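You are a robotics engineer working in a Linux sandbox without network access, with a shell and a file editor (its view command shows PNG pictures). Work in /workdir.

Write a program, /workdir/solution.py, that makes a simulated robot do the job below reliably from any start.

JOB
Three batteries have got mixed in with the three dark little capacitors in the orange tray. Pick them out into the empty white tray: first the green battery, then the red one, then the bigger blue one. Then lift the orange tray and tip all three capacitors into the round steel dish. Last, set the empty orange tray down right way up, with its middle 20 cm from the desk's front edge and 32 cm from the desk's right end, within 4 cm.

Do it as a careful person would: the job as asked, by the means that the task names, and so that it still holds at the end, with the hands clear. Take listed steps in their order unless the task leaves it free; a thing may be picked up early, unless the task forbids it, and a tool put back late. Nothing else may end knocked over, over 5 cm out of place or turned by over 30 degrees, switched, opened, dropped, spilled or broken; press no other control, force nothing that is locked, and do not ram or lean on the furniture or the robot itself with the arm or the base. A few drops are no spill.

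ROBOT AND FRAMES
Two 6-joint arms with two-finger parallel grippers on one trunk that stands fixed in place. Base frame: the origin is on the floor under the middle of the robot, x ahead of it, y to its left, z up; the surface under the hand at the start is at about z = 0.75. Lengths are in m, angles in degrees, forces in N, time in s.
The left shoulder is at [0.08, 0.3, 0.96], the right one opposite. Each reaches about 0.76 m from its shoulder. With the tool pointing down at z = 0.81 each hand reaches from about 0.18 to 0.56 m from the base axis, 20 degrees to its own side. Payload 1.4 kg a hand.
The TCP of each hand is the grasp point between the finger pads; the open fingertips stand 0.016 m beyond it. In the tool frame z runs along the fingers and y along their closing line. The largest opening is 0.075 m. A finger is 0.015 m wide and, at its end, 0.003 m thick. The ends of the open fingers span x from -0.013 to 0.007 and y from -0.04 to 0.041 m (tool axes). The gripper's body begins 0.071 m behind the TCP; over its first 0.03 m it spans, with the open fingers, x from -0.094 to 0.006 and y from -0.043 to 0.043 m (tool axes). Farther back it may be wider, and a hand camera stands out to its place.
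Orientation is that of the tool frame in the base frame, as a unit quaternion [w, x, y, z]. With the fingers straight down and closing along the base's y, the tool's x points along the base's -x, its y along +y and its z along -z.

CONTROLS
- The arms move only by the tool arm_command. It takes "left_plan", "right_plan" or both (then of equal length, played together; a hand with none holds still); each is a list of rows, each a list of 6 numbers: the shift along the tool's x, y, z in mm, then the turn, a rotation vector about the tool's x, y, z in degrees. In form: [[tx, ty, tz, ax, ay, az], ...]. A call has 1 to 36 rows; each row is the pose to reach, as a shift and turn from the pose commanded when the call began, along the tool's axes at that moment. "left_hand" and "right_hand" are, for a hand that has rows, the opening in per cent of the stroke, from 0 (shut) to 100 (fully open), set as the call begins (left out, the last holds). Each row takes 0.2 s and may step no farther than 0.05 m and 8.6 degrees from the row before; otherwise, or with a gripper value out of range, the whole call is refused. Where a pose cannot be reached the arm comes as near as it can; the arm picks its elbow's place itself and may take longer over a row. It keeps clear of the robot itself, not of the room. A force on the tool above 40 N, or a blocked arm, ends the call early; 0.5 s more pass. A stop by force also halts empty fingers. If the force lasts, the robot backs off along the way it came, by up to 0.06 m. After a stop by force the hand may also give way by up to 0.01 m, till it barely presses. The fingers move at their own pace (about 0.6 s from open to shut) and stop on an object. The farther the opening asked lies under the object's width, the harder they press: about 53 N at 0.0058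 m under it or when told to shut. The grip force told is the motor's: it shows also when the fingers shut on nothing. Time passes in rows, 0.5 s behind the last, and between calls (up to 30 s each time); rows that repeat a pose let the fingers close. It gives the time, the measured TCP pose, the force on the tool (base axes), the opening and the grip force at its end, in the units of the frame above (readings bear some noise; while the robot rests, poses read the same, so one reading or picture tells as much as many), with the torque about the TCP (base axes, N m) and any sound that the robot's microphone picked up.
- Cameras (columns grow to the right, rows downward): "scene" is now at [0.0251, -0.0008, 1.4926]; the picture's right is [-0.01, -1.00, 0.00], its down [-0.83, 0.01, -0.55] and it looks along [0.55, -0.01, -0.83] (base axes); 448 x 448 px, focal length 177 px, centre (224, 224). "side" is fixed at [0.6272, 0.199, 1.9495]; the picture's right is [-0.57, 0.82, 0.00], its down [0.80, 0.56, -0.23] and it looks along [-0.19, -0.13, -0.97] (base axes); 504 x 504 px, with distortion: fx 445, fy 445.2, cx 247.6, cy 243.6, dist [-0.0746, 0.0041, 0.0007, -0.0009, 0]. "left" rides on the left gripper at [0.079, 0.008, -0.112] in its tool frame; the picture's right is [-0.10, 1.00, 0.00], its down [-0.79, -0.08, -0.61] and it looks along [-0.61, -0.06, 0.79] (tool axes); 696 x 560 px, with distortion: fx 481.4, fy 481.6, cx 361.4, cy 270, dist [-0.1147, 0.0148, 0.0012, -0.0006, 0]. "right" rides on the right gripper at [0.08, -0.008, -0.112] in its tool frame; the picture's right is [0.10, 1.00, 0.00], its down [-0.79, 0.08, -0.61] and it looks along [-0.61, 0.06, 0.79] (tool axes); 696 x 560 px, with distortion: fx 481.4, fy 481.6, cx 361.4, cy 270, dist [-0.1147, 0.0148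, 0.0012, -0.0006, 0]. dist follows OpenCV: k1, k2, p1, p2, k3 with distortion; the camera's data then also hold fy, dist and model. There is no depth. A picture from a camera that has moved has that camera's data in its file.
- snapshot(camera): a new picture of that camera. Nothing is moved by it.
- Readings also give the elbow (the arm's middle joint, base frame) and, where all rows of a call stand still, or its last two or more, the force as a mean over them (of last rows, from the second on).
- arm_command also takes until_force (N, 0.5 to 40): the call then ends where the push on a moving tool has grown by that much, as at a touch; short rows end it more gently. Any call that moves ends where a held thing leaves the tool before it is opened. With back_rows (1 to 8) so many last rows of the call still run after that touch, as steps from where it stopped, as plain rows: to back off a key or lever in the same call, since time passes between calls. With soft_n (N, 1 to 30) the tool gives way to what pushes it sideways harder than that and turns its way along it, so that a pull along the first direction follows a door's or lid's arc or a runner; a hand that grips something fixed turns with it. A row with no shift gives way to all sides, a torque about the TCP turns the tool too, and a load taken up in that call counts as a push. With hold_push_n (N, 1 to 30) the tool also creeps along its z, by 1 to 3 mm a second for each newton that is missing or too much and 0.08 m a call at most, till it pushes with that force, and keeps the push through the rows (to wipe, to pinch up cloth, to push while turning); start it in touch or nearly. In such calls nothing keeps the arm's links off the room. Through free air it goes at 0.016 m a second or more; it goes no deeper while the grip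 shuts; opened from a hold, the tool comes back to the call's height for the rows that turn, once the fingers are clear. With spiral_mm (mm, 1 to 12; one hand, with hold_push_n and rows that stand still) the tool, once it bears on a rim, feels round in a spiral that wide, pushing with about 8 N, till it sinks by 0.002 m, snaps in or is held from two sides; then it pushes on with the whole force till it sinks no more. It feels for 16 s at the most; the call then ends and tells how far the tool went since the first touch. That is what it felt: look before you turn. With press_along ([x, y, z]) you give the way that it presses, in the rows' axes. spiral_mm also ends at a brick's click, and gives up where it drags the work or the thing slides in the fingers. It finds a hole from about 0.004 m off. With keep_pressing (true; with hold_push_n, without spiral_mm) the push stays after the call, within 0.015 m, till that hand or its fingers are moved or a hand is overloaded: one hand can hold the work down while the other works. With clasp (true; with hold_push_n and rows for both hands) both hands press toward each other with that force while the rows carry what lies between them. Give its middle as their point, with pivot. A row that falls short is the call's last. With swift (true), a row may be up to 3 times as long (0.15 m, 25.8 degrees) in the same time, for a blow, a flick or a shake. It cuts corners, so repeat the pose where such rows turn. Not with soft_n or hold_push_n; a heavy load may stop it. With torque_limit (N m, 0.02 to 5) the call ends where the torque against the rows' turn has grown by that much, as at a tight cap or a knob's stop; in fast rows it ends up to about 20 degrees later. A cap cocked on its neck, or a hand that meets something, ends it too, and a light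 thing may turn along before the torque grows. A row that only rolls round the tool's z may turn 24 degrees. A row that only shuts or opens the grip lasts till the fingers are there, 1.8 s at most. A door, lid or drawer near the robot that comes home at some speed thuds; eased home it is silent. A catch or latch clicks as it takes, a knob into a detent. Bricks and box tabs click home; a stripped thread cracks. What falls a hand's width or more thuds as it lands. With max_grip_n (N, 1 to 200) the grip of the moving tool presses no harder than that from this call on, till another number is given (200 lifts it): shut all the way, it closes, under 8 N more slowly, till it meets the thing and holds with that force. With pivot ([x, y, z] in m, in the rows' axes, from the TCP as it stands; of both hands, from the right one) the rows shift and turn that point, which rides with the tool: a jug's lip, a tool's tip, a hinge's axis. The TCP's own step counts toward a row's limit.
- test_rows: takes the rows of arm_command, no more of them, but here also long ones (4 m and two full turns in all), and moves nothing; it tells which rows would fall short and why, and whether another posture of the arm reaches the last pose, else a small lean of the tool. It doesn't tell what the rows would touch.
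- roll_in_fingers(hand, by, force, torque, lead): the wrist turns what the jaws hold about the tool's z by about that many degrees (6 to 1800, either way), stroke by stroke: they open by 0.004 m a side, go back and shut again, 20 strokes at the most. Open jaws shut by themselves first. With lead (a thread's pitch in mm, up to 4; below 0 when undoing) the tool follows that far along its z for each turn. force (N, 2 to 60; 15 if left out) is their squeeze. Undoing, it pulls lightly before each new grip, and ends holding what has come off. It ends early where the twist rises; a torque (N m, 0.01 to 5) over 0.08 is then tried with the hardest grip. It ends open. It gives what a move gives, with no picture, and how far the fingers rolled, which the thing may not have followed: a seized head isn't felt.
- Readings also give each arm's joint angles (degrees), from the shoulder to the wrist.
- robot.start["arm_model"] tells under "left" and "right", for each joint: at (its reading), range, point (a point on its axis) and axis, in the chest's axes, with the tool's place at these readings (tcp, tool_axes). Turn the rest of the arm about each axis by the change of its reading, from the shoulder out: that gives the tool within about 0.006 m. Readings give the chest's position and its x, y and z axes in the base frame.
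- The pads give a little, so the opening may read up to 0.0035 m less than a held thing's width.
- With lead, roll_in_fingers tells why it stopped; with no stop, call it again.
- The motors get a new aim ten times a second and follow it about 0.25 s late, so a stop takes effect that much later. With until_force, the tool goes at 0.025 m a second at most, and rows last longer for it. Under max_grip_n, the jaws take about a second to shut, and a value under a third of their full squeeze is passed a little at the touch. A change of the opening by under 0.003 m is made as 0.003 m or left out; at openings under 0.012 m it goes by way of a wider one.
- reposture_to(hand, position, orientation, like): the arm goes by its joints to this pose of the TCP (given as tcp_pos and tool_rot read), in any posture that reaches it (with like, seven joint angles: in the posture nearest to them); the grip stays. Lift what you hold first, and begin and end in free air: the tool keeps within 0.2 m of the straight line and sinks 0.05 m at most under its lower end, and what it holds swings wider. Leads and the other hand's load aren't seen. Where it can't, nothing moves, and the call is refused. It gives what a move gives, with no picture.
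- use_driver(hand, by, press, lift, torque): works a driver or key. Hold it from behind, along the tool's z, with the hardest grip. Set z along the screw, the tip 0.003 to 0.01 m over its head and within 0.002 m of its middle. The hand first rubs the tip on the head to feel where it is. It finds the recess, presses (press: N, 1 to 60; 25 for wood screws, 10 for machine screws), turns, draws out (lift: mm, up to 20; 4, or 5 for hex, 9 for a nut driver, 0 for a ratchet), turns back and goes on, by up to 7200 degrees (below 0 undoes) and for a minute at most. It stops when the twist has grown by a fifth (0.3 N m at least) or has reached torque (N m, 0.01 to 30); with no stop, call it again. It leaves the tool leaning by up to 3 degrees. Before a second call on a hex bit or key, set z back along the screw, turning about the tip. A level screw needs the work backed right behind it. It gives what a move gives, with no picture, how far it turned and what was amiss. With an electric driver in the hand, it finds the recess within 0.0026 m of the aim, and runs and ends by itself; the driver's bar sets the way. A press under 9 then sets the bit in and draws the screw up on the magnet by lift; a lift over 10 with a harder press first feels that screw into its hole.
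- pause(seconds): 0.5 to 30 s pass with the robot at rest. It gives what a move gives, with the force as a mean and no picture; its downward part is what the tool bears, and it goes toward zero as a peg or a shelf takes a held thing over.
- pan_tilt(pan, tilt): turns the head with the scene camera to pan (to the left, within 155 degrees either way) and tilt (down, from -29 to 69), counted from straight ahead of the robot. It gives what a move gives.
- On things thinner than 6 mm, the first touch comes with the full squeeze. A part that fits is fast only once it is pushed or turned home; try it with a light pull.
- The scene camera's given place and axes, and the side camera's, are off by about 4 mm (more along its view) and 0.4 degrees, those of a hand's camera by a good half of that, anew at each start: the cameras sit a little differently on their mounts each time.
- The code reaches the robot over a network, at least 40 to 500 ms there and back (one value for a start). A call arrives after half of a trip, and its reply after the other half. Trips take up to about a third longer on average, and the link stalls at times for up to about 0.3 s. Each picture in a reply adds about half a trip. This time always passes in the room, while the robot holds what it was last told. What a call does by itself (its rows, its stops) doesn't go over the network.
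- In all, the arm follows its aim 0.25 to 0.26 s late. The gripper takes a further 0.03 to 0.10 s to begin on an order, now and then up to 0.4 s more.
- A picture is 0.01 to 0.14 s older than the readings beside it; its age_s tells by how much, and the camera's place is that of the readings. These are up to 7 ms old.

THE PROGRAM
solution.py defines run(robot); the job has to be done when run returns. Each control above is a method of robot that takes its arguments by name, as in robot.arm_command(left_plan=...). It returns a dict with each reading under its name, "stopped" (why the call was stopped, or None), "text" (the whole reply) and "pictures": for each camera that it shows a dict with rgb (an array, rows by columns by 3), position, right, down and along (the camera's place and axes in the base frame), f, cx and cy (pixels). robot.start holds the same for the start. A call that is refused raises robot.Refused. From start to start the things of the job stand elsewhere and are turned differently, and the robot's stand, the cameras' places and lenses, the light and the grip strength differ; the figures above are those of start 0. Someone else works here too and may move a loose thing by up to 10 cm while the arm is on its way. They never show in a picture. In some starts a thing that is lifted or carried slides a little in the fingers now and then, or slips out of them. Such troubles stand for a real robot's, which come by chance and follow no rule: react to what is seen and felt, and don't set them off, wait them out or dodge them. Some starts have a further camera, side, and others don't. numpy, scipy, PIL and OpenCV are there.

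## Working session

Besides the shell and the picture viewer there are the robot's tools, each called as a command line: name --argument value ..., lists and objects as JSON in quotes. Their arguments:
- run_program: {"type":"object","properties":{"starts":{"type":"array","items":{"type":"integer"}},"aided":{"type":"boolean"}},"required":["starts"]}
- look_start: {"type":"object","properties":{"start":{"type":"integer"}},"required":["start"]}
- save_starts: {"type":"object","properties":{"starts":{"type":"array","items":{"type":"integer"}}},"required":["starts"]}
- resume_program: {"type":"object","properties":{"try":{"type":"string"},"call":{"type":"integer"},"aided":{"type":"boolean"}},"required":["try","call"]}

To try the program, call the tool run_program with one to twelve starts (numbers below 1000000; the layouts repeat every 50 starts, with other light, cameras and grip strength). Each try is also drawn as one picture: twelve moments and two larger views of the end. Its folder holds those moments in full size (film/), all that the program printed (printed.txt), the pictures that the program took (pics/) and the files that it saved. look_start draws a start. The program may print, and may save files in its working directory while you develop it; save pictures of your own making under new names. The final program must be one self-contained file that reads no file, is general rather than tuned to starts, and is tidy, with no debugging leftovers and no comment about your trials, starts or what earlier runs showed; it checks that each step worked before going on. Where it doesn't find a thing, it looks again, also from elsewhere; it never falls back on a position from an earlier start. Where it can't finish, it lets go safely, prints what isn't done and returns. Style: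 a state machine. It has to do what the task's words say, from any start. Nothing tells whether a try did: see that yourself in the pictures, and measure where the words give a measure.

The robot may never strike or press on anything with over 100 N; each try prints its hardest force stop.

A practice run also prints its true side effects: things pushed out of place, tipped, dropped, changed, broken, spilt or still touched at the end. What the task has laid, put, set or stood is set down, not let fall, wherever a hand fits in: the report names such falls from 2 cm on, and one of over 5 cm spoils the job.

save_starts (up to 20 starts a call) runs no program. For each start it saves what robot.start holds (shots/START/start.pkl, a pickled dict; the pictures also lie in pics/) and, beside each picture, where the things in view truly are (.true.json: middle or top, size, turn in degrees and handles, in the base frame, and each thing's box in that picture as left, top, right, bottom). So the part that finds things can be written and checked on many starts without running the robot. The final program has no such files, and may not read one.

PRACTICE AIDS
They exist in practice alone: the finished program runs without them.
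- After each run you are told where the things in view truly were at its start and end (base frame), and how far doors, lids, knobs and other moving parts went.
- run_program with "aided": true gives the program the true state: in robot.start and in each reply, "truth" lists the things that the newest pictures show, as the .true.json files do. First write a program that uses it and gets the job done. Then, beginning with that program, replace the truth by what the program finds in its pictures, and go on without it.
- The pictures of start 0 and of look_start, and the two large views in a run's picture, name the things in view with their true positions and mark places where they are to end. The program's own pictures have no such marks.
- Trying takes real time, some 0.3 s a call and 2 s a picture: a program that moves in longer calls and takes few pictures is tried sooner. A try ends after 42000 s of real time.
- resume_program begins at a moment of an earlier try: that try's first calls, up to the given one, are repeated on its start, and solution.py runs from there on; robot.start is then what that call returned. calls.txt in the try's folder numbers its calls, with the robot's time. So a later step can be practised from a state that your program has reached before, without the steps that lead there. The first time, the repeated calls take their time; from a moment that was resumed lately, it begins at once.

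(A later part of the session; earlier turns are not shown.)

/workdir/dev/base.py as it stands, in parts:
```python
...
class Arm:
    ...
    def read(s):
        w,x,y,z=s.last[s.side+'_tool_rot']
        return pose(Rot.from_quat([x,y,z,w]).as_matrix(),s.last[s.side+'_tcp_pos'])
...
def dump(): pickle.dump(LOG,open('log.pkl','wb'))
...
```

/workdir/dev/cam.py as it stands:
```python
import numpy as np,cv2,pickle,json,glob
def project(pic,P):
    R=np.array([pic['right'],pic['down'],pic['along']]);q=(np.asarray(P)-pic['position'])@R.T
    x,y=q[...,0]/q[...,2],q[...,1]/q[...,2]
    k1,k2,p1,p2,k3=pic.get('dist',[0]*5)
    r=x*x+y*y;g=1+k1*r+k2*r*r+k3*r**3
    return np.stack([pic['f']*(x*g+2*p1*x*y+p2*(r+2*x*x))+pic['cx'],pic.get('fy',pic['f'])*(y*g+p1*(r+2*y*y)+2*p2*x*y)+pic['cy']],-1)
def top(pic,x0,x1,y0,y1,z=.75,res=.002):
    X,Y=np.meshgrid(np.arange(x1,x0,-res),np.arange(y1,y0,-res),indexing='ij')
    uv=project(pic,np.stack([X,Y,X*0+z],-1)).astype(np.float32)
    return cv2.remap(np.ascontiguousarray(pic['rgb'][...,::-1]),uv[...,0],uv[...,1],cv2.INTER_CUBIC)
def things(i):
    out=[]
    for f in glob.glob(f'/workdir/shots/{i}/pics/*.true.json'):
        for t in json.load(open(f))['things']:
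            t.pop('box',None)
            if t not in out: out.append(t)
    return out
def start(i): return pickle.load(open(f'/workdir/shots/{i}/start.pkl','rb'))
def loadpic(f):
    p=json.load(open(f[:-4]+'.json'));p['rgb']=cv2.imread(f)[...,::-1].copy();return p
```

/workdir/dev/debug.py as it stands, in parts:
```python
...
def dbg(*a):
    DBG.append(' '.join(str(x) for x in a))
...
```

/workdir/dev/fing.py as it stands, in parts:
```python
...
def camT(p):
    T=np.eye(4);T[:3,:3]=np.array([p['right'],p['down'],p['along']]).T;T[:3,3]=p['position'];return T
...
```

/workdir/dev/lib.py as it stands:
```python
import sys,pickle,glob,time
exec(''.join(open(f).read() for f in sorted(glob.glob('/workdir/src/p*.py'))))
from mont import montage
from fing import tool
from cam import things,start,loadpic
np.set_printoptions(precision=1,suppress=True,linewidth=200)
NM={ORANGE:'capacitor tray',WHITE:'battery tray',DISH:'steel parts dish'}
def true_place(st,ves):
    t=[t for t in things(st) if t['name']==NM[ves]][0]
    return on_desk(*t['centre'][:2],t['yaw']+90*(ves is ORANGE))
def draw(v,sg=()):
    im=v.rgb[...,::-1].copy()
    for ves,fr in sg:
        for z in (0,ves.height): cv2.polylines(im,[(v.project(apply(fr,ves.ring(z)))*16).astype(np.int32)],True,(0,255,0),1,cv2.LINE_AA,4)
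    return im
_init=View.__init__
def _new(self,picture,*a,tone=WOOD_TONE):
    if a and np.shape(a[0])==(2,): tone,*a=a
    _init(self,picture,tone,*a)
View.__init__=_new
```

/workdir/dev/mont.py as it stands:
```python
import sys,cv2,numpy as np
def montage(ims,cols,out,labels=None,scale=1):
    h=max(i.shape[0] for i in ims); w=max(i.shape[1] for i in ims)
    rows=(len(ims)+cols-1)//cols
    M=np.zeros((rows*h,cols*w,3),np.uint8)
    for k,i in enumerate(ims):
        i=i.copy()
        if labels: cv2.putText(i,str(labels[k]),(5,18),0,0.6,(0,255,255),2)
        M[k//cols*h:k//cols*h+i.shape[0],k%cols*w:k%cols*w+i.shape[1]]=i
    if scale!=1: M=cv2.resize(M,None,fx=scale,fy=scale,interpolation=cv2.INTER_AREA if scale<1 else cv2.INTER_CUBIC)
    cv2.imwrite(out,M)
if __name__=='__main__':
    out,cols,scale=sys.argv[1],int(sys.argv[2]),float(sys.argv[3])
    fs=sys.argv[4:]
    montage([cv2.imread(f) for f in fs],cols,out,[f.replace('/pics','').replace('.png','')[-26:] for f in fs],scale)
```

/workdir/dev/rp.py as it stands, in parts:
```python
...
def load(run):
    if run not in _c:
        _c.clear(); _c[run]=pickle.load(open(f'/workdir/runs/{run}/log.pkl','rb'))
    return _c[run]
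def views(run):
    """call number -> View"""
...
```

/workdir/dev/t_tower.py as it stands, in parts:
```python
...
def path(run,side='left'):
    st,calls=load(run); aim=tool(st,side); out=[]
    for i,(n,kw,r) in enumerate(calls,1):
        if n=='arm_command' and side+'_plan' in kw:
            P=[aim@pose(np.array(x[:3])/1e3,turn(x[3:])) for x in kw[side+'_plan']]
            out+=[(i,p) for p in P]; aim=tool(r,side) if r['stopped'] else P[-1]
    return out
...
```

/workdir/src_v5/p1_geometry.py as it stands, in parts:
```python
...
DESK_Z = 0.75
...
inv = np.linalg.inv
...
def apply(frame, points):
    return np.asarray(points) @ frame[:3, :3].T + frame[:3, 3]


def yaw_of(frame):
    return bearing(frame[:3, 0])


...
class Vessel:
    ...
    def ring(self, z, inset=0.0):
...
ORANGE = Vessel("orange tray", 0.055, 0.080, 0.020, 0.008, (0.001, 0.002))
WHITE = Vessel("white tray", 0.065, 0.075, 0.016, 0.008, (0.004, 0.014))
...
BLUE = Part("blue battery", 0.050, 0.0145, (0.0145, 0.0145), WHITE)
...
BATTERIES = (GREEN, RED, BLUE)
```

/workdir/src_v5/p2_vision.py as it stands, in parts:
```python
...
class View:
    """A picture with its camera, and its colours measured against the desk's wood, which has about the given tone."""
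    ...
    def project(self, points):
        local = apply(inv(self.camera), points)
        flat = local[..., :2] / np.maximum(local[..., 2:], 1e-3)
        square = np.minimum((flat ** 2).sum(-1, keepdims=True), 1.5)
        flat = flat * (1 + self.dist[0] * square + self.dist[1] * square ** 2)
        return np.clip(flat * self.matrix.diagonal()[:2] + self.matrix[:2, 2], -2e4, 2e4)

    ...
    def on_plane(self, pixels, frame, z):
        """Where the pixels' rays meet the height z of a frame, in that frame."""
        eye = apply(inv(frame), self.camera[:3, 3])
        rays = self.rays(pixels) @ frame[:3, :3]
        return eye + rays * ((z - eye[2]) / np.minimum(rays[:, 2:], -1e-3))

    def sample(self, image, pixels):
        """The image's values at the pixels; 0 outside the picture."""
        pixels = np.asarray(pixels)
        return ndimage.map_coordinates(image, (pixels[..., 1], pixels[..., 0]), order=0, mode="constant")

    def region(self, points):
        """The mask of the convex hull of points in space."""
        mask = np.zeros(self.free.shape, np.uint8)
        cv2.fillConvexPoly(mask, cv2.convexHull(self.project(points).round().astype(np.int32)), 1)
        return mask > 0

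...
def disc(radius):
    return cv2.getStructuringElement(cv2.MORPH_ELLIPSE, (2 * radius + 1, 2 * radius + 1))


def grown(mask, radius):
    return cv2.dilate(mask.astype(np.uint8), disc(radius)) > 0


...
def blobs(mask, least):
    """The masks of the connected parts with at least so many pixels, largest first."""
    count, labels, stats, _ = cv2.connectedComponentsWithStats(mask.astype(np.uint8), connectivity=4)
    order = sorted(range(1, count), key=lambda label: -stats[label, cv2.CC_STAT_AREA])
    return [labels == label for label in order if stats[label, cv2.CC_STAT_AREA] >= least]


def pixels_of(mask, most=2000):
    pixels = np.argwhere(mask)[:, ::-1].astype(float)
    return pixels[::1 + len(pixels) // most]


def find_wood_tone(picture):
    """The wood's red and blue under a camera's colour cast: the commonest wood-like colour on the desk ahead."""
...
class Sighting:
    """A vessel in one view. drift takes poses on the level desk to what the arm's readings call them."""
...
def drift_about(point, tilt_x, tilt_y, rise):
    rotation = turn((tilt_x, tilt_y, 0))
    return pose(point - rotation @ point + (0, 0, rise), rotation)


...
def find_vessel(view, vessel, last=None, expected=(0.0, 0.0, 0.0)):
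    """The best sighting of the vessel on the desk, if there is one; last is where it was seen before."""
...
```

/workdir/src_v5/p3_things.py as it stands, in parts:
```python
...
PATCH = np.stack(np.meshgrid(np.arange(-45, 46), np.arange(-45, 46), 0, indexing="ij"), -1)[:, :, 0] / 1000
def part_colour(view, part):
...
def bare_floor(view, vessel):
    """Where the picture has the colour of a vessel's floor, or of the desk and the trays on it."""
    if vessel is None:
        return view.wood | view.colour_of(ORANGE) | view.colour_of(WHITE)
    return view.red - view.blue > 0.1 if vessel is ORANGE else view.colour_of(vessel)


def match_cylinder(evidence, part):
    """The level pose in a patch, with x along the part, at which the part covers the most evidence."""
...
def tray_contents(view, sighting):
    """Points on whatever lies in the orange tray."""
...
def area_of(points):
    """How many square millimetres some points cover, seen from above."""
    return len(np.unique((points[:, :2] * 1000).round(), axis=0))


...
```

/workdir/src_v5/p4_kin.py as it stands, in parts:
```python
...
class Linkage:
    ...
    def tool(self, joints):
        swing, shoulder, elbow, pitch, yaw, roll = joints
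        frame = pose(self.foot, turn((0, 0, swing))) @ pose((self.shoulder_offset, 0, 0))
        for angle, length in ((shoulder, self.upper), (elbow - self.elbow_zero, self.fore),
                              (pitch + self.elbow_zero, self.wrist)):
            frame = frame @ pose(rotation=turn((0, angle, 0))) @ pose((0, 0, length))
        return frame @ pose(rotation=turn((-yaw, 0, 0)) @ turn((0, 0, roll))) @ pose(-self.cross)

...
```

```bash
cd /workdir; grep -v '^  #' runs/043_start163/dbg.txt | cut -c1-200 | head -90
```

```text
SURVEY
room [ 556.6 -190. ] [array([525.2, 198.7]), array([530.3, 425.2]), array([525.3,  -2.3])] specks []
LOCATE green battery
   sight orange tray [525.3 193.3] yaw 0.2 s1.00 d2.0 e[-1.7 -0.6  1.7] TRUE [520. 200. 760.] -90.0 0
   parts g[508.9 233.5]0 r[509.9 193.1]-1 b[513.2 153.7]-2 TRUE [505. 240. 759.]0 [505. 200. 759.]0 [505. 160. 761.]0
PICK green battery
   sight orange tray [523.4 199.5] yaw -0.8 s0.98 d0.8 e[-2.7 -2.1  3.1] TRUE [520. 200. 760.] -90.0 0
   parts g[508.9 239.6]0 r[508.1 199.4]-1 b[513.2 160.3]-4 TRUE [505. 240. 759.]0 [505. 200. 759.]0 [505. 160. 761.]0
   pinch [0. 0. 0.] 26.5 8.0
   miss [ 1.1 -0.4  1.7]
   in hand 0.28
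PLACE green battery
   sight white tray [527.2 434.7] yaw 5.6 s0.99 d1.2 e[-0.7 -3.4  4.7] TRUE [525. 427. 758.] -174.0 0
   parts TRUE [521. 451. 800.]1 [504. 200. 759.]0 [505. 162. 761.]0
   miss [2.2 1.  3.6]
   parts g[529.7 466.9]-1 TRUE [525. 459. 759.]1 [504. 200. 759.]0 [505. 162. 761.]0
LOCATE red battery
   sight orange tray [523.1 195.4] yaw 0.3 s0.99 d1.4 e[-2.3 -1.4  3.7] TRUE [519. 200. 760.] -90.0 0
   parts r[508.5 194.9]-1 b[512.2 156.8]-2 TRUE [525. 459. 759.]1 [504. 200. 759.]0 [505. 162. 761.]0
PICK red battery
   sight orange tray [521.8 195.8] yaw 179.5 s0.94 d0.7 e[-2.8 -1.9  2.7] TRUE [519. 200. 760.] -90.0 0
   parts r[506.5 195.7]-1 b[512.4 157.3]-2 TRUE [525. 459. 759.]1 [504. 200. 759.]0 [505. 162. 761.]0
   pinch [0. 0. 0.] 26.5 8.0
   miss [ 1.8 -1.1  1.9]
   in hand 0.2
PLACE red battery
   sight white tray [528.7 433.9] yaw 5.6 s0.99 d1.2 e[-0.8 -3.3  4.5] TRUE [526. 427. 758.] -174.0 0
   parts g[529.6 465. ]0 TRUE [525. 459. 759.]1 [522. 429. 798.]1 [504. 162. 761.]0
   miss [1.7 0.5 5.5]
   parts g[531.4 466.3]0 r[531.  428.9]0 TRUE [525. 459. 759.]1 [525. 422. 759.]1 [504. 162. 761.]0
LOCATE blue battery
   sight orange tray [522.4 194.9] yaw -0.2 s0.99 d1.4 e[-2.6 -1.5  3.4] TRUE [519. 200. 760.] -90.0 0
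   parts b[511.7 156.4]-2 TRUE [525. 459. 759.]1 [525. 422. 759.]1 [504. 162. 761.]0
PICK blue battery
   sight orange tray [521.4 193.9] yaw -0.2 s0.98 d0.8 e[-2.7 -2.   2.1] TRUE [519. 200. 760.] -90.0 0
   parts b[511.7 156.3]-1 TRUE [525. 459. 759.]1 [525. 422. 759.]1 [504. 162. 761.]0
   pinch [0. 0. 0.] 30.5 8.0
   miss [ 2.9 -0.   2. ]
   in hand 0.24
PLACE blue battery
   sight white tray [530.8 432.5] yaw 5.6 s0.97 d1.6 e[-1.2 -2.9  4. ] TRUE [526. 427. 758.] -174.0 0
   parts g[531.6 463.7]0 r[530.5 426.7]0 TRUE [525. 459. 759.]1 [525. 422. 759.]1 [513. 384. 801.]1
   miss [1.9 0.  3.1]
   parts g[533.7 464.7]0 r[532.6 427.1]0 TRUE [525. 459. 759.]1 [525. 422. 759.]1 [521. 382. 761.]1
   sight white tray [530.3 434. ] yaw 5.9 s1.00 d2.4 e[-0.9 -3.   4.4] TRUE [526. 427. 758.] -174.0 0
   parts g[530.  465.4]0 r[530.1 428.6]1 TRUE [525. 459. 759.]1 [525. 422. 759.]1 [521. 382. 761.]1
LOCATE blue battery
   sight orange tray [522.9 194.4] yaw -0.7 s0.99 d1.5 e[-2.5 -1.3  2.5] TRUE [519. 200. 760.] -90.0 0
   parts TRUE [525. 459. 759.]1 [525. 422. 759.]1 [521. 382. 761.]1
   sight white tray [531.1 433.8] yaw 5.7 s1.00 d2.3 e[-1.2 -2.7  4.3] TRUE [526. 427. 758.] -174.0 0
   parts g[531.7 465.3]0 r[530.7 428.4]1 TRUE [525. 459. 759.]1 [525. 422. 759.]1 [521. 382. 761.]1
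   parts TRUE [525. 459. 759.]1 [525. 422. 759.]1 [521. 382. 761.]1
   parts g[524.5 462.9]1 r[523.9 426. ]1 TRUE [525. 459. 759.]1 [525. 422. 759.]1 [521. 382. 761.]1
   parts TRUE [525. 459. 759.]1 [525. 422. 759.]1 [521. 382. 761.]1
   parts TRUE [525. 459. 759.]1 [525. 422. 759.]1 [521. 382. 761.]1
   parts g[528.6 461. ]1 r[528.7 424.2]2 TRUE [525. 459. 759.]1 [525. 422. 759.]1 [521. 382. 761.]1
   parts TRUE [525. 459. 759.]1 [525. 422. 759.]1 [521. 382. 761.]1
TROUBLE Trouble('the blue battery is not found') 
RECOVER
SURVEY
room [ 556.6 -190. ] [array([522.9, 194.4]), array([531.1, 433.8]), array([525.3,  -2.3])] specks []
LOCATE blue battery
   sight orange tray [524.4 194.5] yaw -0.2 s0.99 d1.9 e[-2.3 -0.9  1.9] TRUE [519. 200. 760.] -90.0 0
   parts b[528.7 378. ]166 TRUE [525. 459. 759.]1 [525. 422. 759.]1 [521. 382. 761.]1
TAKE TRAY
   grip left 0.8 (array([-9.2, 78.5, 20.1]), array([ 6.4,  0. , -7.7]))
   sight steel dish [520.9 -10.2] yaw 57.8 s0.99 d0.8 e[-3.9 -1.4  2.8] TRUE [522.   0. 771.] -88.0 0
   sight orange tray [523.9 197.1] yaw -0.8 s0.98 d1.4 e[-3.2 -1.4  3.8] TRUE [519. 200. 760.] -90.0 0
   span [-61.5 -59.5  48.9  51.8]
   grip left 0.8 (array([-9.2, 78.5, 20.1]), array([ 6.4,  0. , -7.7]))
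   sight orange tray [520.8 201.7] yaw -1.5 s0.99 d2.2 e[-1.9 -2.1  7.7] TRUE [519. 200. 760.] -90.0 0
   miss [ 3.5 -0.   0.9]
   held 0.97 [ 0.8 -0.3  1.5] [-0.5 -1.1  0.1]
POUR
   dish wood 0.0
   pour 0.8 10
   dish wood 0.002
   POURERR l [  3.6   0.  -10.3] tilt 41 46 gap 17 dish [522.   0.] lag [3.  1.7 1.8] err [-1.9 -2.1  7.7] caps [-15.  58.  75.] [-15.  18.  72.] [-15. -27.  74.]
   POURERR l [-16.   -5.6 -10.4] tilt 77 80 gap 0 dish [522.   0.] lag [-4.4 -3.6  3.7] err [-1.9 -2.1  7.7] caps [-33.  51.  53.] [-35.  10.  51.] [-33. -34.  53.]
   POURERR l [-23.2  -3.3 -11.8] tilt 121 125 gap 0 dish [522.   0.] lag [-2.2  2.8  0.1] err [-1.9 -2.1  7.7] caps [38.  8. 19.] [ 1. 42. 18.] [ -1. -23.  20.]
   tipped 853 [853]
SET DOWN
   spot False [ 466.6 -210. ] -15
   held 1.0 [ 0.8 -0.2  1.6] [ 0.4 -0.6  0.2]
   miss [ 5.  -8.2  6.2]
CHECK TRAY
   sight orange tray [ 475.5 -218.8] yaw 165.7 s0.99 d1.0 e[-4.4  0.5  9. ] TRUE [ 481. -204.  760.] -103.0 0
   contents 0
SEARCH
   sight steel dish [522.7 -19.5] yaw 55.9 s0.99 d1.1 e[-4.  -0.9  4.2] TRUE [523. -11. 771.] -76.0 0
```

```bash
cd /workdir/dev; R=../runs/042_start171/pics; python3 mont.py m1.png 3 0.62 $R/092_left.png $R/095_left.png $R/097_left.png $R/123_left.png $R/127_right.png $R/130_right.png $R/132_right.png $R/148_right.png $R/166_right.png
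```

```text
(no output)
```

View /workdir/dev/m1.png

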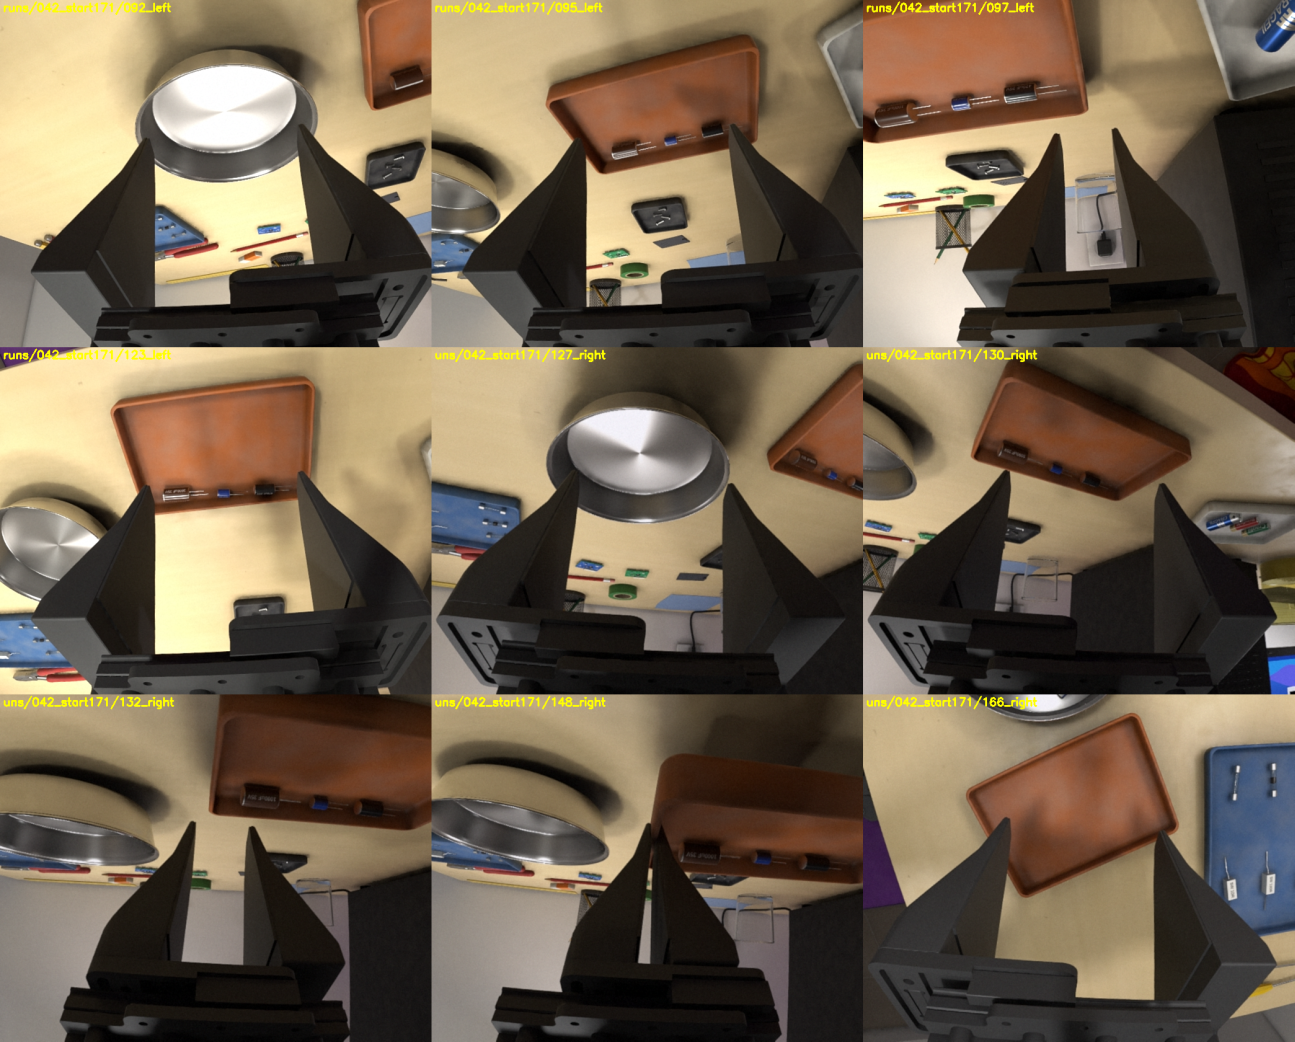

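```bash
cd /workdir; grep -n 'snap\|PLACE\|LOCATE' runs/043_start163/dbg.txt | sed -n 18,45p; cat dev/rp.py
```

```text
87:  #53 snap left
103:  #65 snap left
105:PLACE blue battery
107:  #67 snap left
116:  #73 snap left
119:  #75 snap left
122:LOCATE blue battery
124:  #77 snap left
128:  #79 snap left
132:  #81 snap left
135:  #83 snap left
138:  #85 snap left
141:  #87 snap left
144:  #89 snap left
147:  #91 snap left
155:  #95 snap scene
157:LOCATE blue battery
159:  #97 snap left
165:  #99 snap left
168:  #101 snap left
173:  #103 snap left
186:  #114 snap left
189:  #115 snap scene
193:  #117 snap scene
195:  #118 snap scene
198:  #120 snap scene
202:  #123 snap scene
209:  #126 snap left
from lib import *
import builtins,os,re
builtins.dbg=lambda *a:None
_c={}
def load(run):
    if run not in _c:
        _c.clear(); _c[run]=pickle.load(open(f'/workdir/runs/{run}/log.pkl','rb'))
    return _c[run]
def views(run):
    """call number -> View"""
    st,calls=load(run);last=st;out={};mt={}
    for c in ('left','right'):
        try: mt[c]=find_mount(View(st['pictures'][c],tool(st,c),.075),st[c+'_grip_width'])[1]
        except Exception: mt[c]=np.zeros(3)
    for i,(name,kw,r) in enumerate(calls,1):
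        if name=='snapshot':
            c=kw['camera'];p=r['pictures'][c]
            out[i]=(lambda p=p,c=c,last=last:View(p) if c in('scene','side') else View(p,tool(last,c),last[c+'_grip_width'],mt[c]))
        elif 'left_tcp_pos' in r: last=r
    return out
def truth_at(run,i):
    return load(run)[1][i-1][2].get('truth')
def runs(*pre): return [r for r in sorted(os.listdir('/workdir/runs')) if r[:3] in pre and os.path.exists(f'/workdir/runs/{r}/log.pkl')]
```

```bash
cd /workdir/dev; cat lib.py | head -30; cat > t1.py <<'E'
from rp import *
run='043_start163'; vs=views(run); tiles=[]
for k in (73,75,79,97):
    v=vs[k](); im=v.rgb[...,::-1].copy(); m=part_colour(v,BLUE)&v.free
    im2=im.copy(); im2[m]=(0,255,255)
    tiles.append(np.vstack([im,im2]))
cv2.imwrite('m1.png',cv2.resize(np.hstack(tiles),None,fx=.6,fy=.6))
E
./py t1.py
```

```text
import sys,pickle,glob,time
exec(''.join(open(f).read() for f in sorted(glob.glob('/workdir/src/p*.py'))))
from mont import montage
from fing import tool
from cam import things,start,loadpic
np.set_printoptions(precision=1,suppress=True,linewidth=200)
NM={ORANGE:'capacitor tray',WHITE:'battery tray',DISH:'steel parts dish'}
def true_place(st,ves):
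    t=[t for t in things(st) if t['name']==NM[ves]][0]
    return on_desk(*t['centre'][:2],t['yaw']+90*(ves is ORANGE))
def draw(v,sg=()):
    im=v.rgb[...,::-1].copy()
    for ves,fr in sg:
        for z in (0,ves.height): cv2.polylines(im,[(v.project(apply(fr,ves.ring(z)))*16).astype(np.int32)],True,(0,255,0),1,cv2.LINE_AA,4)
    return im
_init=View.__init__
def _new(self,picture,*a,tone=WOOD_TONE):
    if a and np.shape(a[0])==(2,): tone,*a=a
    _init(self,picture,tone,*a)
View.__init__=_new
```

View /workdir/dev/m1.png

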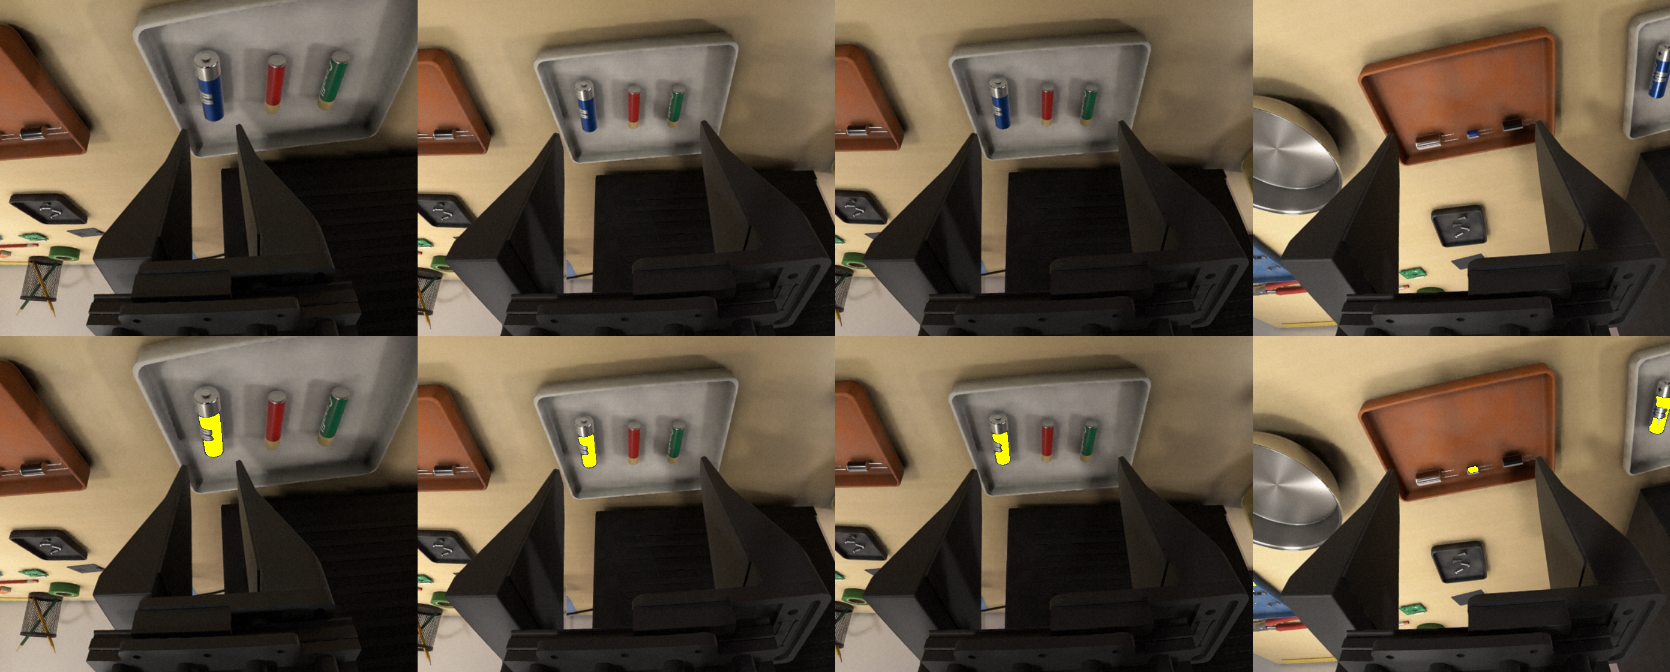

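```bash
cd /workdir/dev; grep -n 'def find_part' -A32 ../src/p3_things.py | grep -n '#D'; cat > t2.py <<'E'
from rp import *
run='043_start163'; vs=views(run); tiles=[]
for k,e in ((73,(-1.2,-2.9,.004)),(75,(-.9,-3,.0044)),(79,(-1.2,-2.7,.0043))):
    view=vs[k](); part=BLUE; drift=drift_about(view.tool[:3,3],*e)
    own = part_colour(view, part) & view.free
    own = cv2.morphologyEx(own.astype(np.uint8), cv2.MORPH_CLOSE, disc(5)) > 0
    others = np.any([part_colour(view, other) for other in BATTERIES], axis=0)
    for blob in blobs(grown(own, 4), 250):
        place = view.on_plane(pixels_of(blob), drift, DESK_Z + 0.008).mean(0)
        place[2] = .754 + 0.7 * part.widths[0]
        pixels = view.project(apply(drift, PATCH + place))
        coloured = view.sample(own & blob, pixels)
        bare = view.sample(bare_floor(view, WHITE) | others, pixels)
        ev=np.where(coloured, 1.0, (0.4 - bare) * view.sample(view.free, pixels))
        frame = match_cylinder(ev, part)
        along, across, _ = np.moveaxis(abs(apply(inv(frame), PATCH)), -1, 0)
        inside = (along < part.length / 2) & (across < part.diameter / 2)
        around = (along > part.length / 2 + 0.008) | (across > part.diameter / 2 + 0.005)
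        print(k,place*1e3,frame[:2,3]*1e3,yaw_of(frame),coloured[inside].sum(),coloured[around].sum(),inside.sum())
        im=np.dstack([(ev+.6)/1.6*255]*3).astype(np.uint8); im[inside,2]=255
        tiles.append(cv2.resize(im,None,fx=4,fy=4,interpolation=0))
cv2.imwrite('m1.png',np.hstack(tiles))
E
./py t2.py
```

```text
73 [539.9 386.7 764.1] [  0. -38.] 4.0 0 416 707
75 [536.9 387.8 764.1] [-13. -39.] 4.0 0 395 679
79 [537.4 387.5 764.1] [-11. -39.] 4.0 0 404 679
```

View /workdir/runs/042_start160/film.png

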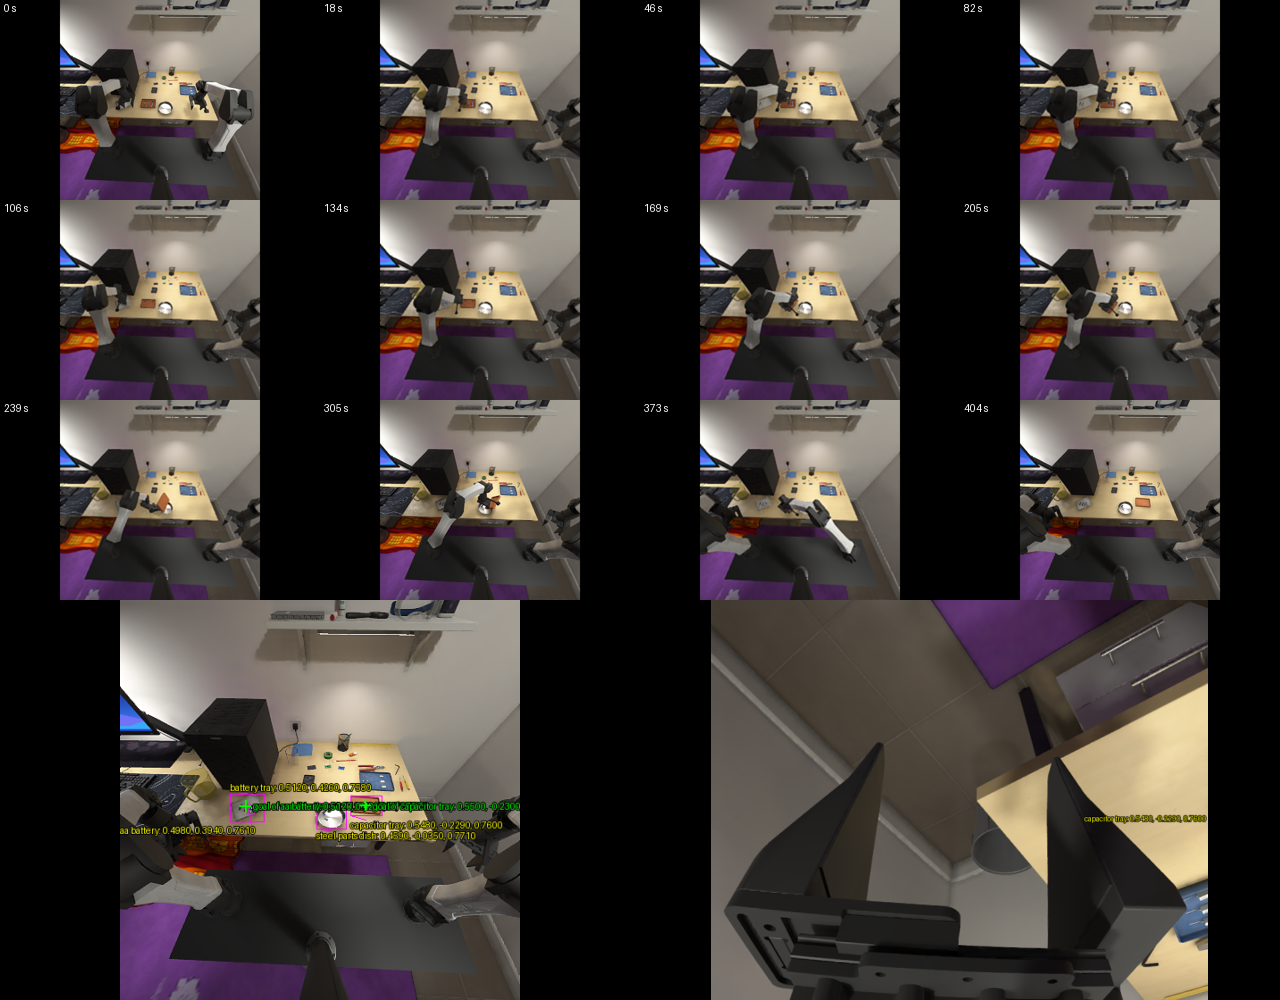

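```bash
cd /workdir; ls runs/042_start160/pics | grep png | sed 's/.png//' | tr '\n' ' '; echo; ls dev | tr '\n' ' '
```

```text
000_left 000_right 000_scene 000_side 004_scene 006_left 009_left 021_left 024_left 031_left 034_left 036_left 051_left 054_left 061_left 064_left 066_left 075_left 078_left 085_left 088_left 090_left 092_left 106_left 107_scene 109_scene 117_left 125_left 127_left 130_scene 132_left 134_left 137_left 148_left 149_scene 151_scene 159_left 166_left 169_left 171_scene 173_left 175_left 177_left 187_left 188_scene 190_scene 197_left 205_left 207_left 209_scene 211_right 213_right 227_right 229_right 237_right 239_scene 240_scene 
a.txt b.txt base.py cam.py check.py clean_042.py debug.py dishend.py dishset.pkl dishset.py e1.py e2.py e3.py e4.py e5.py e6.py e7.py e8.py e9.py ed.py faults.py fing.py kin.py lib.py m1.png m2.png m3.png mkexp.py mont.py pL.txt pR.txt pour_0.pkl pour_25.pkl pours.py pours2.py py rep.sh rp.py shapefit.py sol_032.py strays.pkl strays.py strays2.py summ.py t1.py t113.py t134.py t2.py t_balls.py t_cal.py t_dish.py t_err.py t_false.py t_false2.py t_false3.py t_false4.py t_goal.py t_head.py t_head2.py t_head3.py t_held.py t_lean.py t_lean2.py t_long.py t_moved.py t_new.py t_new2.py t_part.py t_plan.py t_pour.py t_pour2.py t_reach.py t_route.py t_scene.py t_slant.py t_slant2.py t_speck.py t_speck2.py t_stray.py t_tall.py t_tall2.py t_tips.py t_tower.py t_yaw.py t_yaw2.py thead.py tones.pkl tones.py tones2.py tones3.py tones4.py toy.py toy1.out toy1.py toy2.py toy3.py tv.py x_bulk.py x_pour.py z111.py z116.py z2.py z3.py z4.py z5.py z6.py z7.py z8.py zarr.py 
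```

```bash
cd /workdir/dev; R=../runs/042_start160/pics; python3 mont.py m1.png 3 0.7 $R/117_left.png $R/125_left.png $R/127_left.png $R/134_left.png $R/166_left.png $R/169_left.png $R/175_left.png $R/205_left.png $R/207_left.png
```

```text
(no output)
```

View /workdir/dev/m1.png

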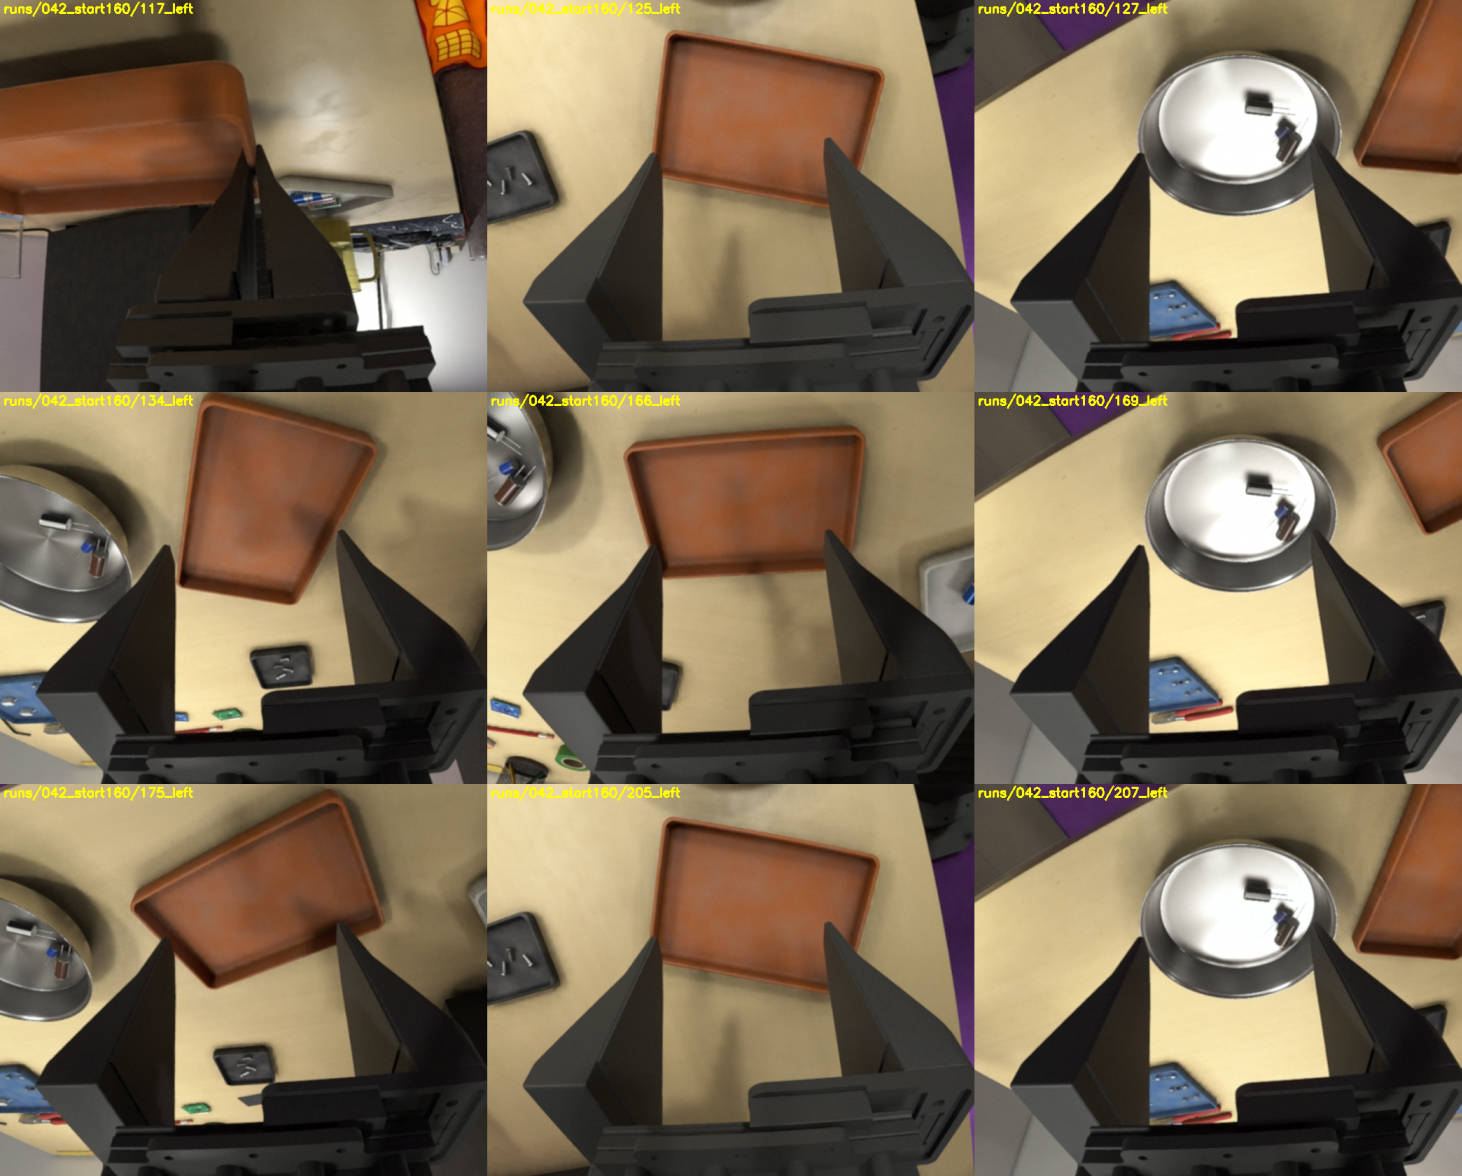

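```bash
cd /workdir/dev; cat cam.py | head -30; cat fing.py | head -12; cat ../runs/042_start160/pics/125_left.json | head -c 700; echo; cat t_err.py | head -30
```

```text
import numpy as np,cv2,pickle,json,glob
def project(pic,P):
    R=np.array([pic['right'],pic['down'],pic['along']]);q=(np.asarray(P)-pic['position'])@R.T
    x,y=q[...,0]/q[...,2],q[...,1]/q[...,2]
    k1,k2,p1,p2,k3=pic.get('dist',[0]*5)
    r=x*x+y*y;g=1+k1*r+k2*r*r+k3*r**3
    return np.stack([pic['f']*(x*g+2*p1*x*y+p2*(r+2*x*x))+pic['cx'],pic.get('fy',pic['f'])*(y*g+p1*(r+2*y*y)+2*p2*x*y)+pic['cy']],-1)
def top(pic,x0,x1,y0,y1,z=.75,res=.002):
    X,Y=np.meshgrid(np.arange(x1,x0,-res),np.arange(y1,y0,-res),indexing='ij')
    uv=project(pic,np.stack([X,Y,X*0+z],-1)).astype(np.float32)
    return cv2.remap(np.ascontiguousarray(pic['rgb'][...,::-1]),uv[...,0],uv[...,1],cv2.INTER_CUBIC)
def things(i):
    out=[]
    for f in glob.glob(f'/workdir/shots/{i}/pics/*.true.json'):
        for t in json.load(open(f))['things']:
            t.pop('box',None)
            if t not in out: out.append(t)
    return out
def start(i): return pickle.load(open(f'/workdir/shots/{i}/start.pkl','rb'))
def loadpic(f):
    p=json.load(open(f[:-4]+'.json'));p['rgb']=cv2.imread(f)[...,::-1].copy();return p
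from cam import *; from mont import montage
from scipy.spatial.transform import Rotation as Rot
np.set_printoptions(precision=4,suppress=True,linewidth=200)
def tool(r,side):
    w,x,y,z=r[side+'_tool_rot'];T=np.eye(4);T[:3,:3]=Rot.from_quat([x,y,z,w]).as_matrix();T[:3,3]=r[side+'_tcp_pos'];return T
def camT(p):
    T=np.eye(4);T[:3,:3]=np.array([p['right'],p['down'],p['along']]).T;T[:3,3]=p['position'];return T
def ray(p,uv):
    K=np.array([[p['f'],0,p['cx']],[0,p['fy'],p['cy']],[0,0,1]])
    n=cv2.undistortPoints(np.array(uv,float).reshape(-1,1,2),K,np.array(p['dist'],float)).reshape(-1,2);return np.c_[n,np.ones(len(n))]
if __name__=='__main__':
  for side in ('left','right'):
{"position": [0.4841, 0.1031, 1.0145], "right": [-0.9342, 0.3542, -0.0434], "down": [0.3235, 0.8923, 0.315], "along": [0.1503, 0.2803, -0.9481], "f": 481.4, "cx": 361.4, "cy": 270.0, "fy": 481.6, "dist": [-0.1147, 0.0148, 0.0012, -0.0006, 0], "model": "radial", "age_s": 0.028}
from rp import *
out=[]
for r in sorted(os.listdir('/workdir/runs')):
    f=f'/workdir/runs/{r}/dbg.txt'
    if not os.path.exists(f) or int(r[:3])<12: continue
    L=open(f).read().split('\n')
    k=[i for i,l in enumerate(L) if l.strip().startswith('TRUE capacitor tray')]
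    if k: print(r,L[k[0]-2][:110],L[k[0]].strip())
```

```bash
cd /workdir/dev; cat > trayset.py <<'E'
from rp import *
from fing import camT
from multiprocessing import Pool
def entry(tag,v,e=(0,0,0)):
    s=find_vessel(v,ORANGE,None,e)
    if s is None or s.score<.8: return None
    op=v.region(apply(s.frame,ORANGE.ring(ORANGE.height,0.002)))
    return (tag,v.rgb,v.camera,v.tool,v.tone,s,v.matrix,v.dist,np.packbits(v.free))
def one(run):
    txt=open(f'../runs/{run}/dbg.txt').read(); vs=views(run); out=[]
    st,_=load(run)
    for kind,pat in (('check',r'CHECK TRAY\n(?:  #\d+ [lr] .*\n)*  #(\d+) snap'),('take',r'#(\d+) snap \w+\n   sight orange tray \[.*\n   span')):
        for k in re.findall(pat,txt):
            try: e=entry((run,int(k),kind),vs[int(k)]())
            except Exception as x: e=None
            if e: out.append(e)
    return out
if __name__=='__main__':
    rs=[r for r in sorted(os.listdir('../runs')) if os.path.exists(f'../runs/{r}/log.pkl') and int(r[:3])>=20]
    with Pool(4) as p: out=sum(p.map(one,rs),[])
    for run,side,ks,kind in (('042_start160','left',(125,166,205,134,175),'check'),('042_start160','left',(90,),'take'),('042_start171','left',(95,123),'take'),('042_start171','right',(130,),'take')):
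        st=pickle.load(open(f'../runs/043_start{run[-3:]}/log.pkl','rb'))[0]
        M=inv(tool(st,side))@camT(st['pictures'][side]); tone=find_wood_tone(st['pictures'][side])
        for k in ks:
            p=loadpic(f'../runs/{run}/pics/{k:03d}_{side}.png')
            e=entry((run,k,kind),View(p,tone,camT(p)@inv(M),.075))
            if e: out.append(e)
    pickle.dump([(*e[:5],(e[5].level,e[5].drift),*e[6:]) for e in out],open('trayset.pkl','wb'))
    print(len(rs),len(out),sum(e[0][2]=='check' for e in out))
E
nproc; time ./py trayset.py 2>&1 | tail -5
```

```text
2
85 335 225
real	0m37.731s
user	1m5.000s
sys	0m4.678s
```

```bash
cd /workdir/dev; cat > trayset2.py <<'E'
from rp import *
D=pickle.load(open('trayset.pkl','rb'))
def mk(e):
    tag,rgb,cam,tl,tone,(level,drift),K,dist,free=e
    p=dict(rgb=rgb,f=K[0,0],fy=K[1,1],cx=K[0,2]+.5,cy=K[1,2]+.5,dist=dist,right=cam[:3,0],down=cam[:3,1],along=cam[:3,2],position=cam[:3,3])
    v=View(p,np.array(tone),tl,.075); v.free=np.unpackbits(free)[:rgb.shape[0]*rgb.shape[1]].reshape(rgb.shape[:2])>0
    return v,Sighting(level,drift,None,1,0)
if __name__=='__main__':
    rows=[]
    for e in D:
        v,s=mk(e); op=v.region(apply(s.frame,ORANGE.ring(ORANGE.height,0.002)))&v.free
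        o=(v.red-v.blue)[op]
        rows.append((e[0],area_of(tray_contents(v,s)),np.percentile(o,(.1,1,10,50)),np.percentile(v.light[op],(1,50))))
    ch=[r for r in rows if r[0][2]=='check']
    print('check areas',sorted(r[1] for r in ch)[-70:])
    emp=sorted([r for r in ch if r[1]<150],key=lambda r:r[2][0])
    for r in emp[:22]: print(r[0][:2],r[1],(r[2]*100).round(),(r[3]*100).round())
    print('take',sorted(r[1] for r in rows if r[0][2]=='take'))
    print([(r[0],r[1]) for r in rows if r[0][0][:3]=='042'])
E
./py trayset2.py
```

```text
check areas [0, 0, 0, 0, 0, 0, 0, 0, 0, 0, 0, 0, 0, 0, 0, 0, 0, 0, 0, 0, 0, 0, 0, 0, 0, 0, 0, 0, 0, 0, 0, 0, 0, 0, 0, 0, 0, 0, 0, 0, 0, 0, 0, 0, 0, 0, 0, 152, 242, 256, 417, 476, 556, 562, 564, 567, 570, 571, 575, 576, 576, 578, 579, 587, 608, 621, 621, 628, 649, 938]
('038_start22', 207) 0 [10. 22. 33. 50.] [25. 63.]
('021_start60', 127) 0 [13. 21. 32. 47.] [ 9. 45.]
('040_start136', 164) 0 [13. 21. 33. 47.] [ 8. 46.]
('038_start22', 104) 0 [14. 23. 35. 52.] [29. 63.]
('040_start143', 102) 0 [15. 25. 35. 51.] [24. 59.]
('038_start16', 379) 0 [16. 26. 39. 52.] [16. 46.]
('040_start142', 113) 0 [17. 21. 28. 38.] [22. 68.]
('039_start27', 154) 0 [17. 24. 36. 50.] [11. 48.]
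('021_start45', 134) 0 [17. 22. 30. 44.] [22. 58.]
('028_start22', 196) 0 [18. 26. 32. 46.] [25. 64.]
('039_start16', 104) 0 [19. 29. 36. 50.] [26. 68.]
('027_start36', 290) 0 [19. 26. 33. 46.] [18. 53.]
('021_start95', 135) 0 [19. 24. 32. 46.] [18. 53.]
('038_start16', 146) 0 [19. 29. 37. 50.] [23. 60.]
('040_start140', 108) 0 [19. 29. 37. 50.] [26. 66.]
('028_start22', 167) 0 [19. 27. 35. 48.] [24. 63.]
('038_start40', 176) 0 [20. 30. 38. 52.] [24. 62.]
('037_start116', 149) 0 [20. 26. 38. 50.] [16. 48.]
('038_start22', 233) 0 [20. 27. 34. 48.] [ 7. 48.]
('040_start146', 96) 0 [20. 23. 31. 43.] [19. 51.]
('030_start40', 450) 0 [20. 27. 34. 47.] [23. 62.]
('041_start159', 100) 0 [20. 28. 35. 49.] [22. 62.]
take [0, 0, 0, 0, 0, 0, 0, 0, 0, 0, 0, 0, 0, 0, 0, 0, 0, 0, 0, 0, 0, 0, 0, 0, 0, 0, 0, 0, 0, 0, 0, 0, 0, 0, 0, 0, 0, 0, 0, 0, 0, 0, 0, 0, 0, 0, 0, 0, 0, 0, 62, 240, 298, 326, 408, 452, 470, 471, 474, 522, 583, 592, 660, 689, 755, 759, 763, 765, 801, 819, 820, 821, 835, 845, 847, 850, 855, 862, 864, 865, 867, 870, 873, 875, 882, 883, 883, 887, 889, 892, 906, 906, 910, 915, 915, 923, 924, 929, 936, 937, 938, 941, 947, 966, 967, 979, 989, 997, 1021, 1039]
[(('042_start160', 125, 'check'), 0), (('042_start160', 166, 'check'), 0), (('042_start160', 205, 'check'), 0), (('042_start160', 134, 'check'), 0), (('042_start160', 175, 'check'), 0), (('042_start160', 90, 'take'), 1021), (('042_start171', 95, 'take'), 887), (('042_start171', 123, 'take'), 765), (('042_start171', 130, 'take'), 474)]
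```

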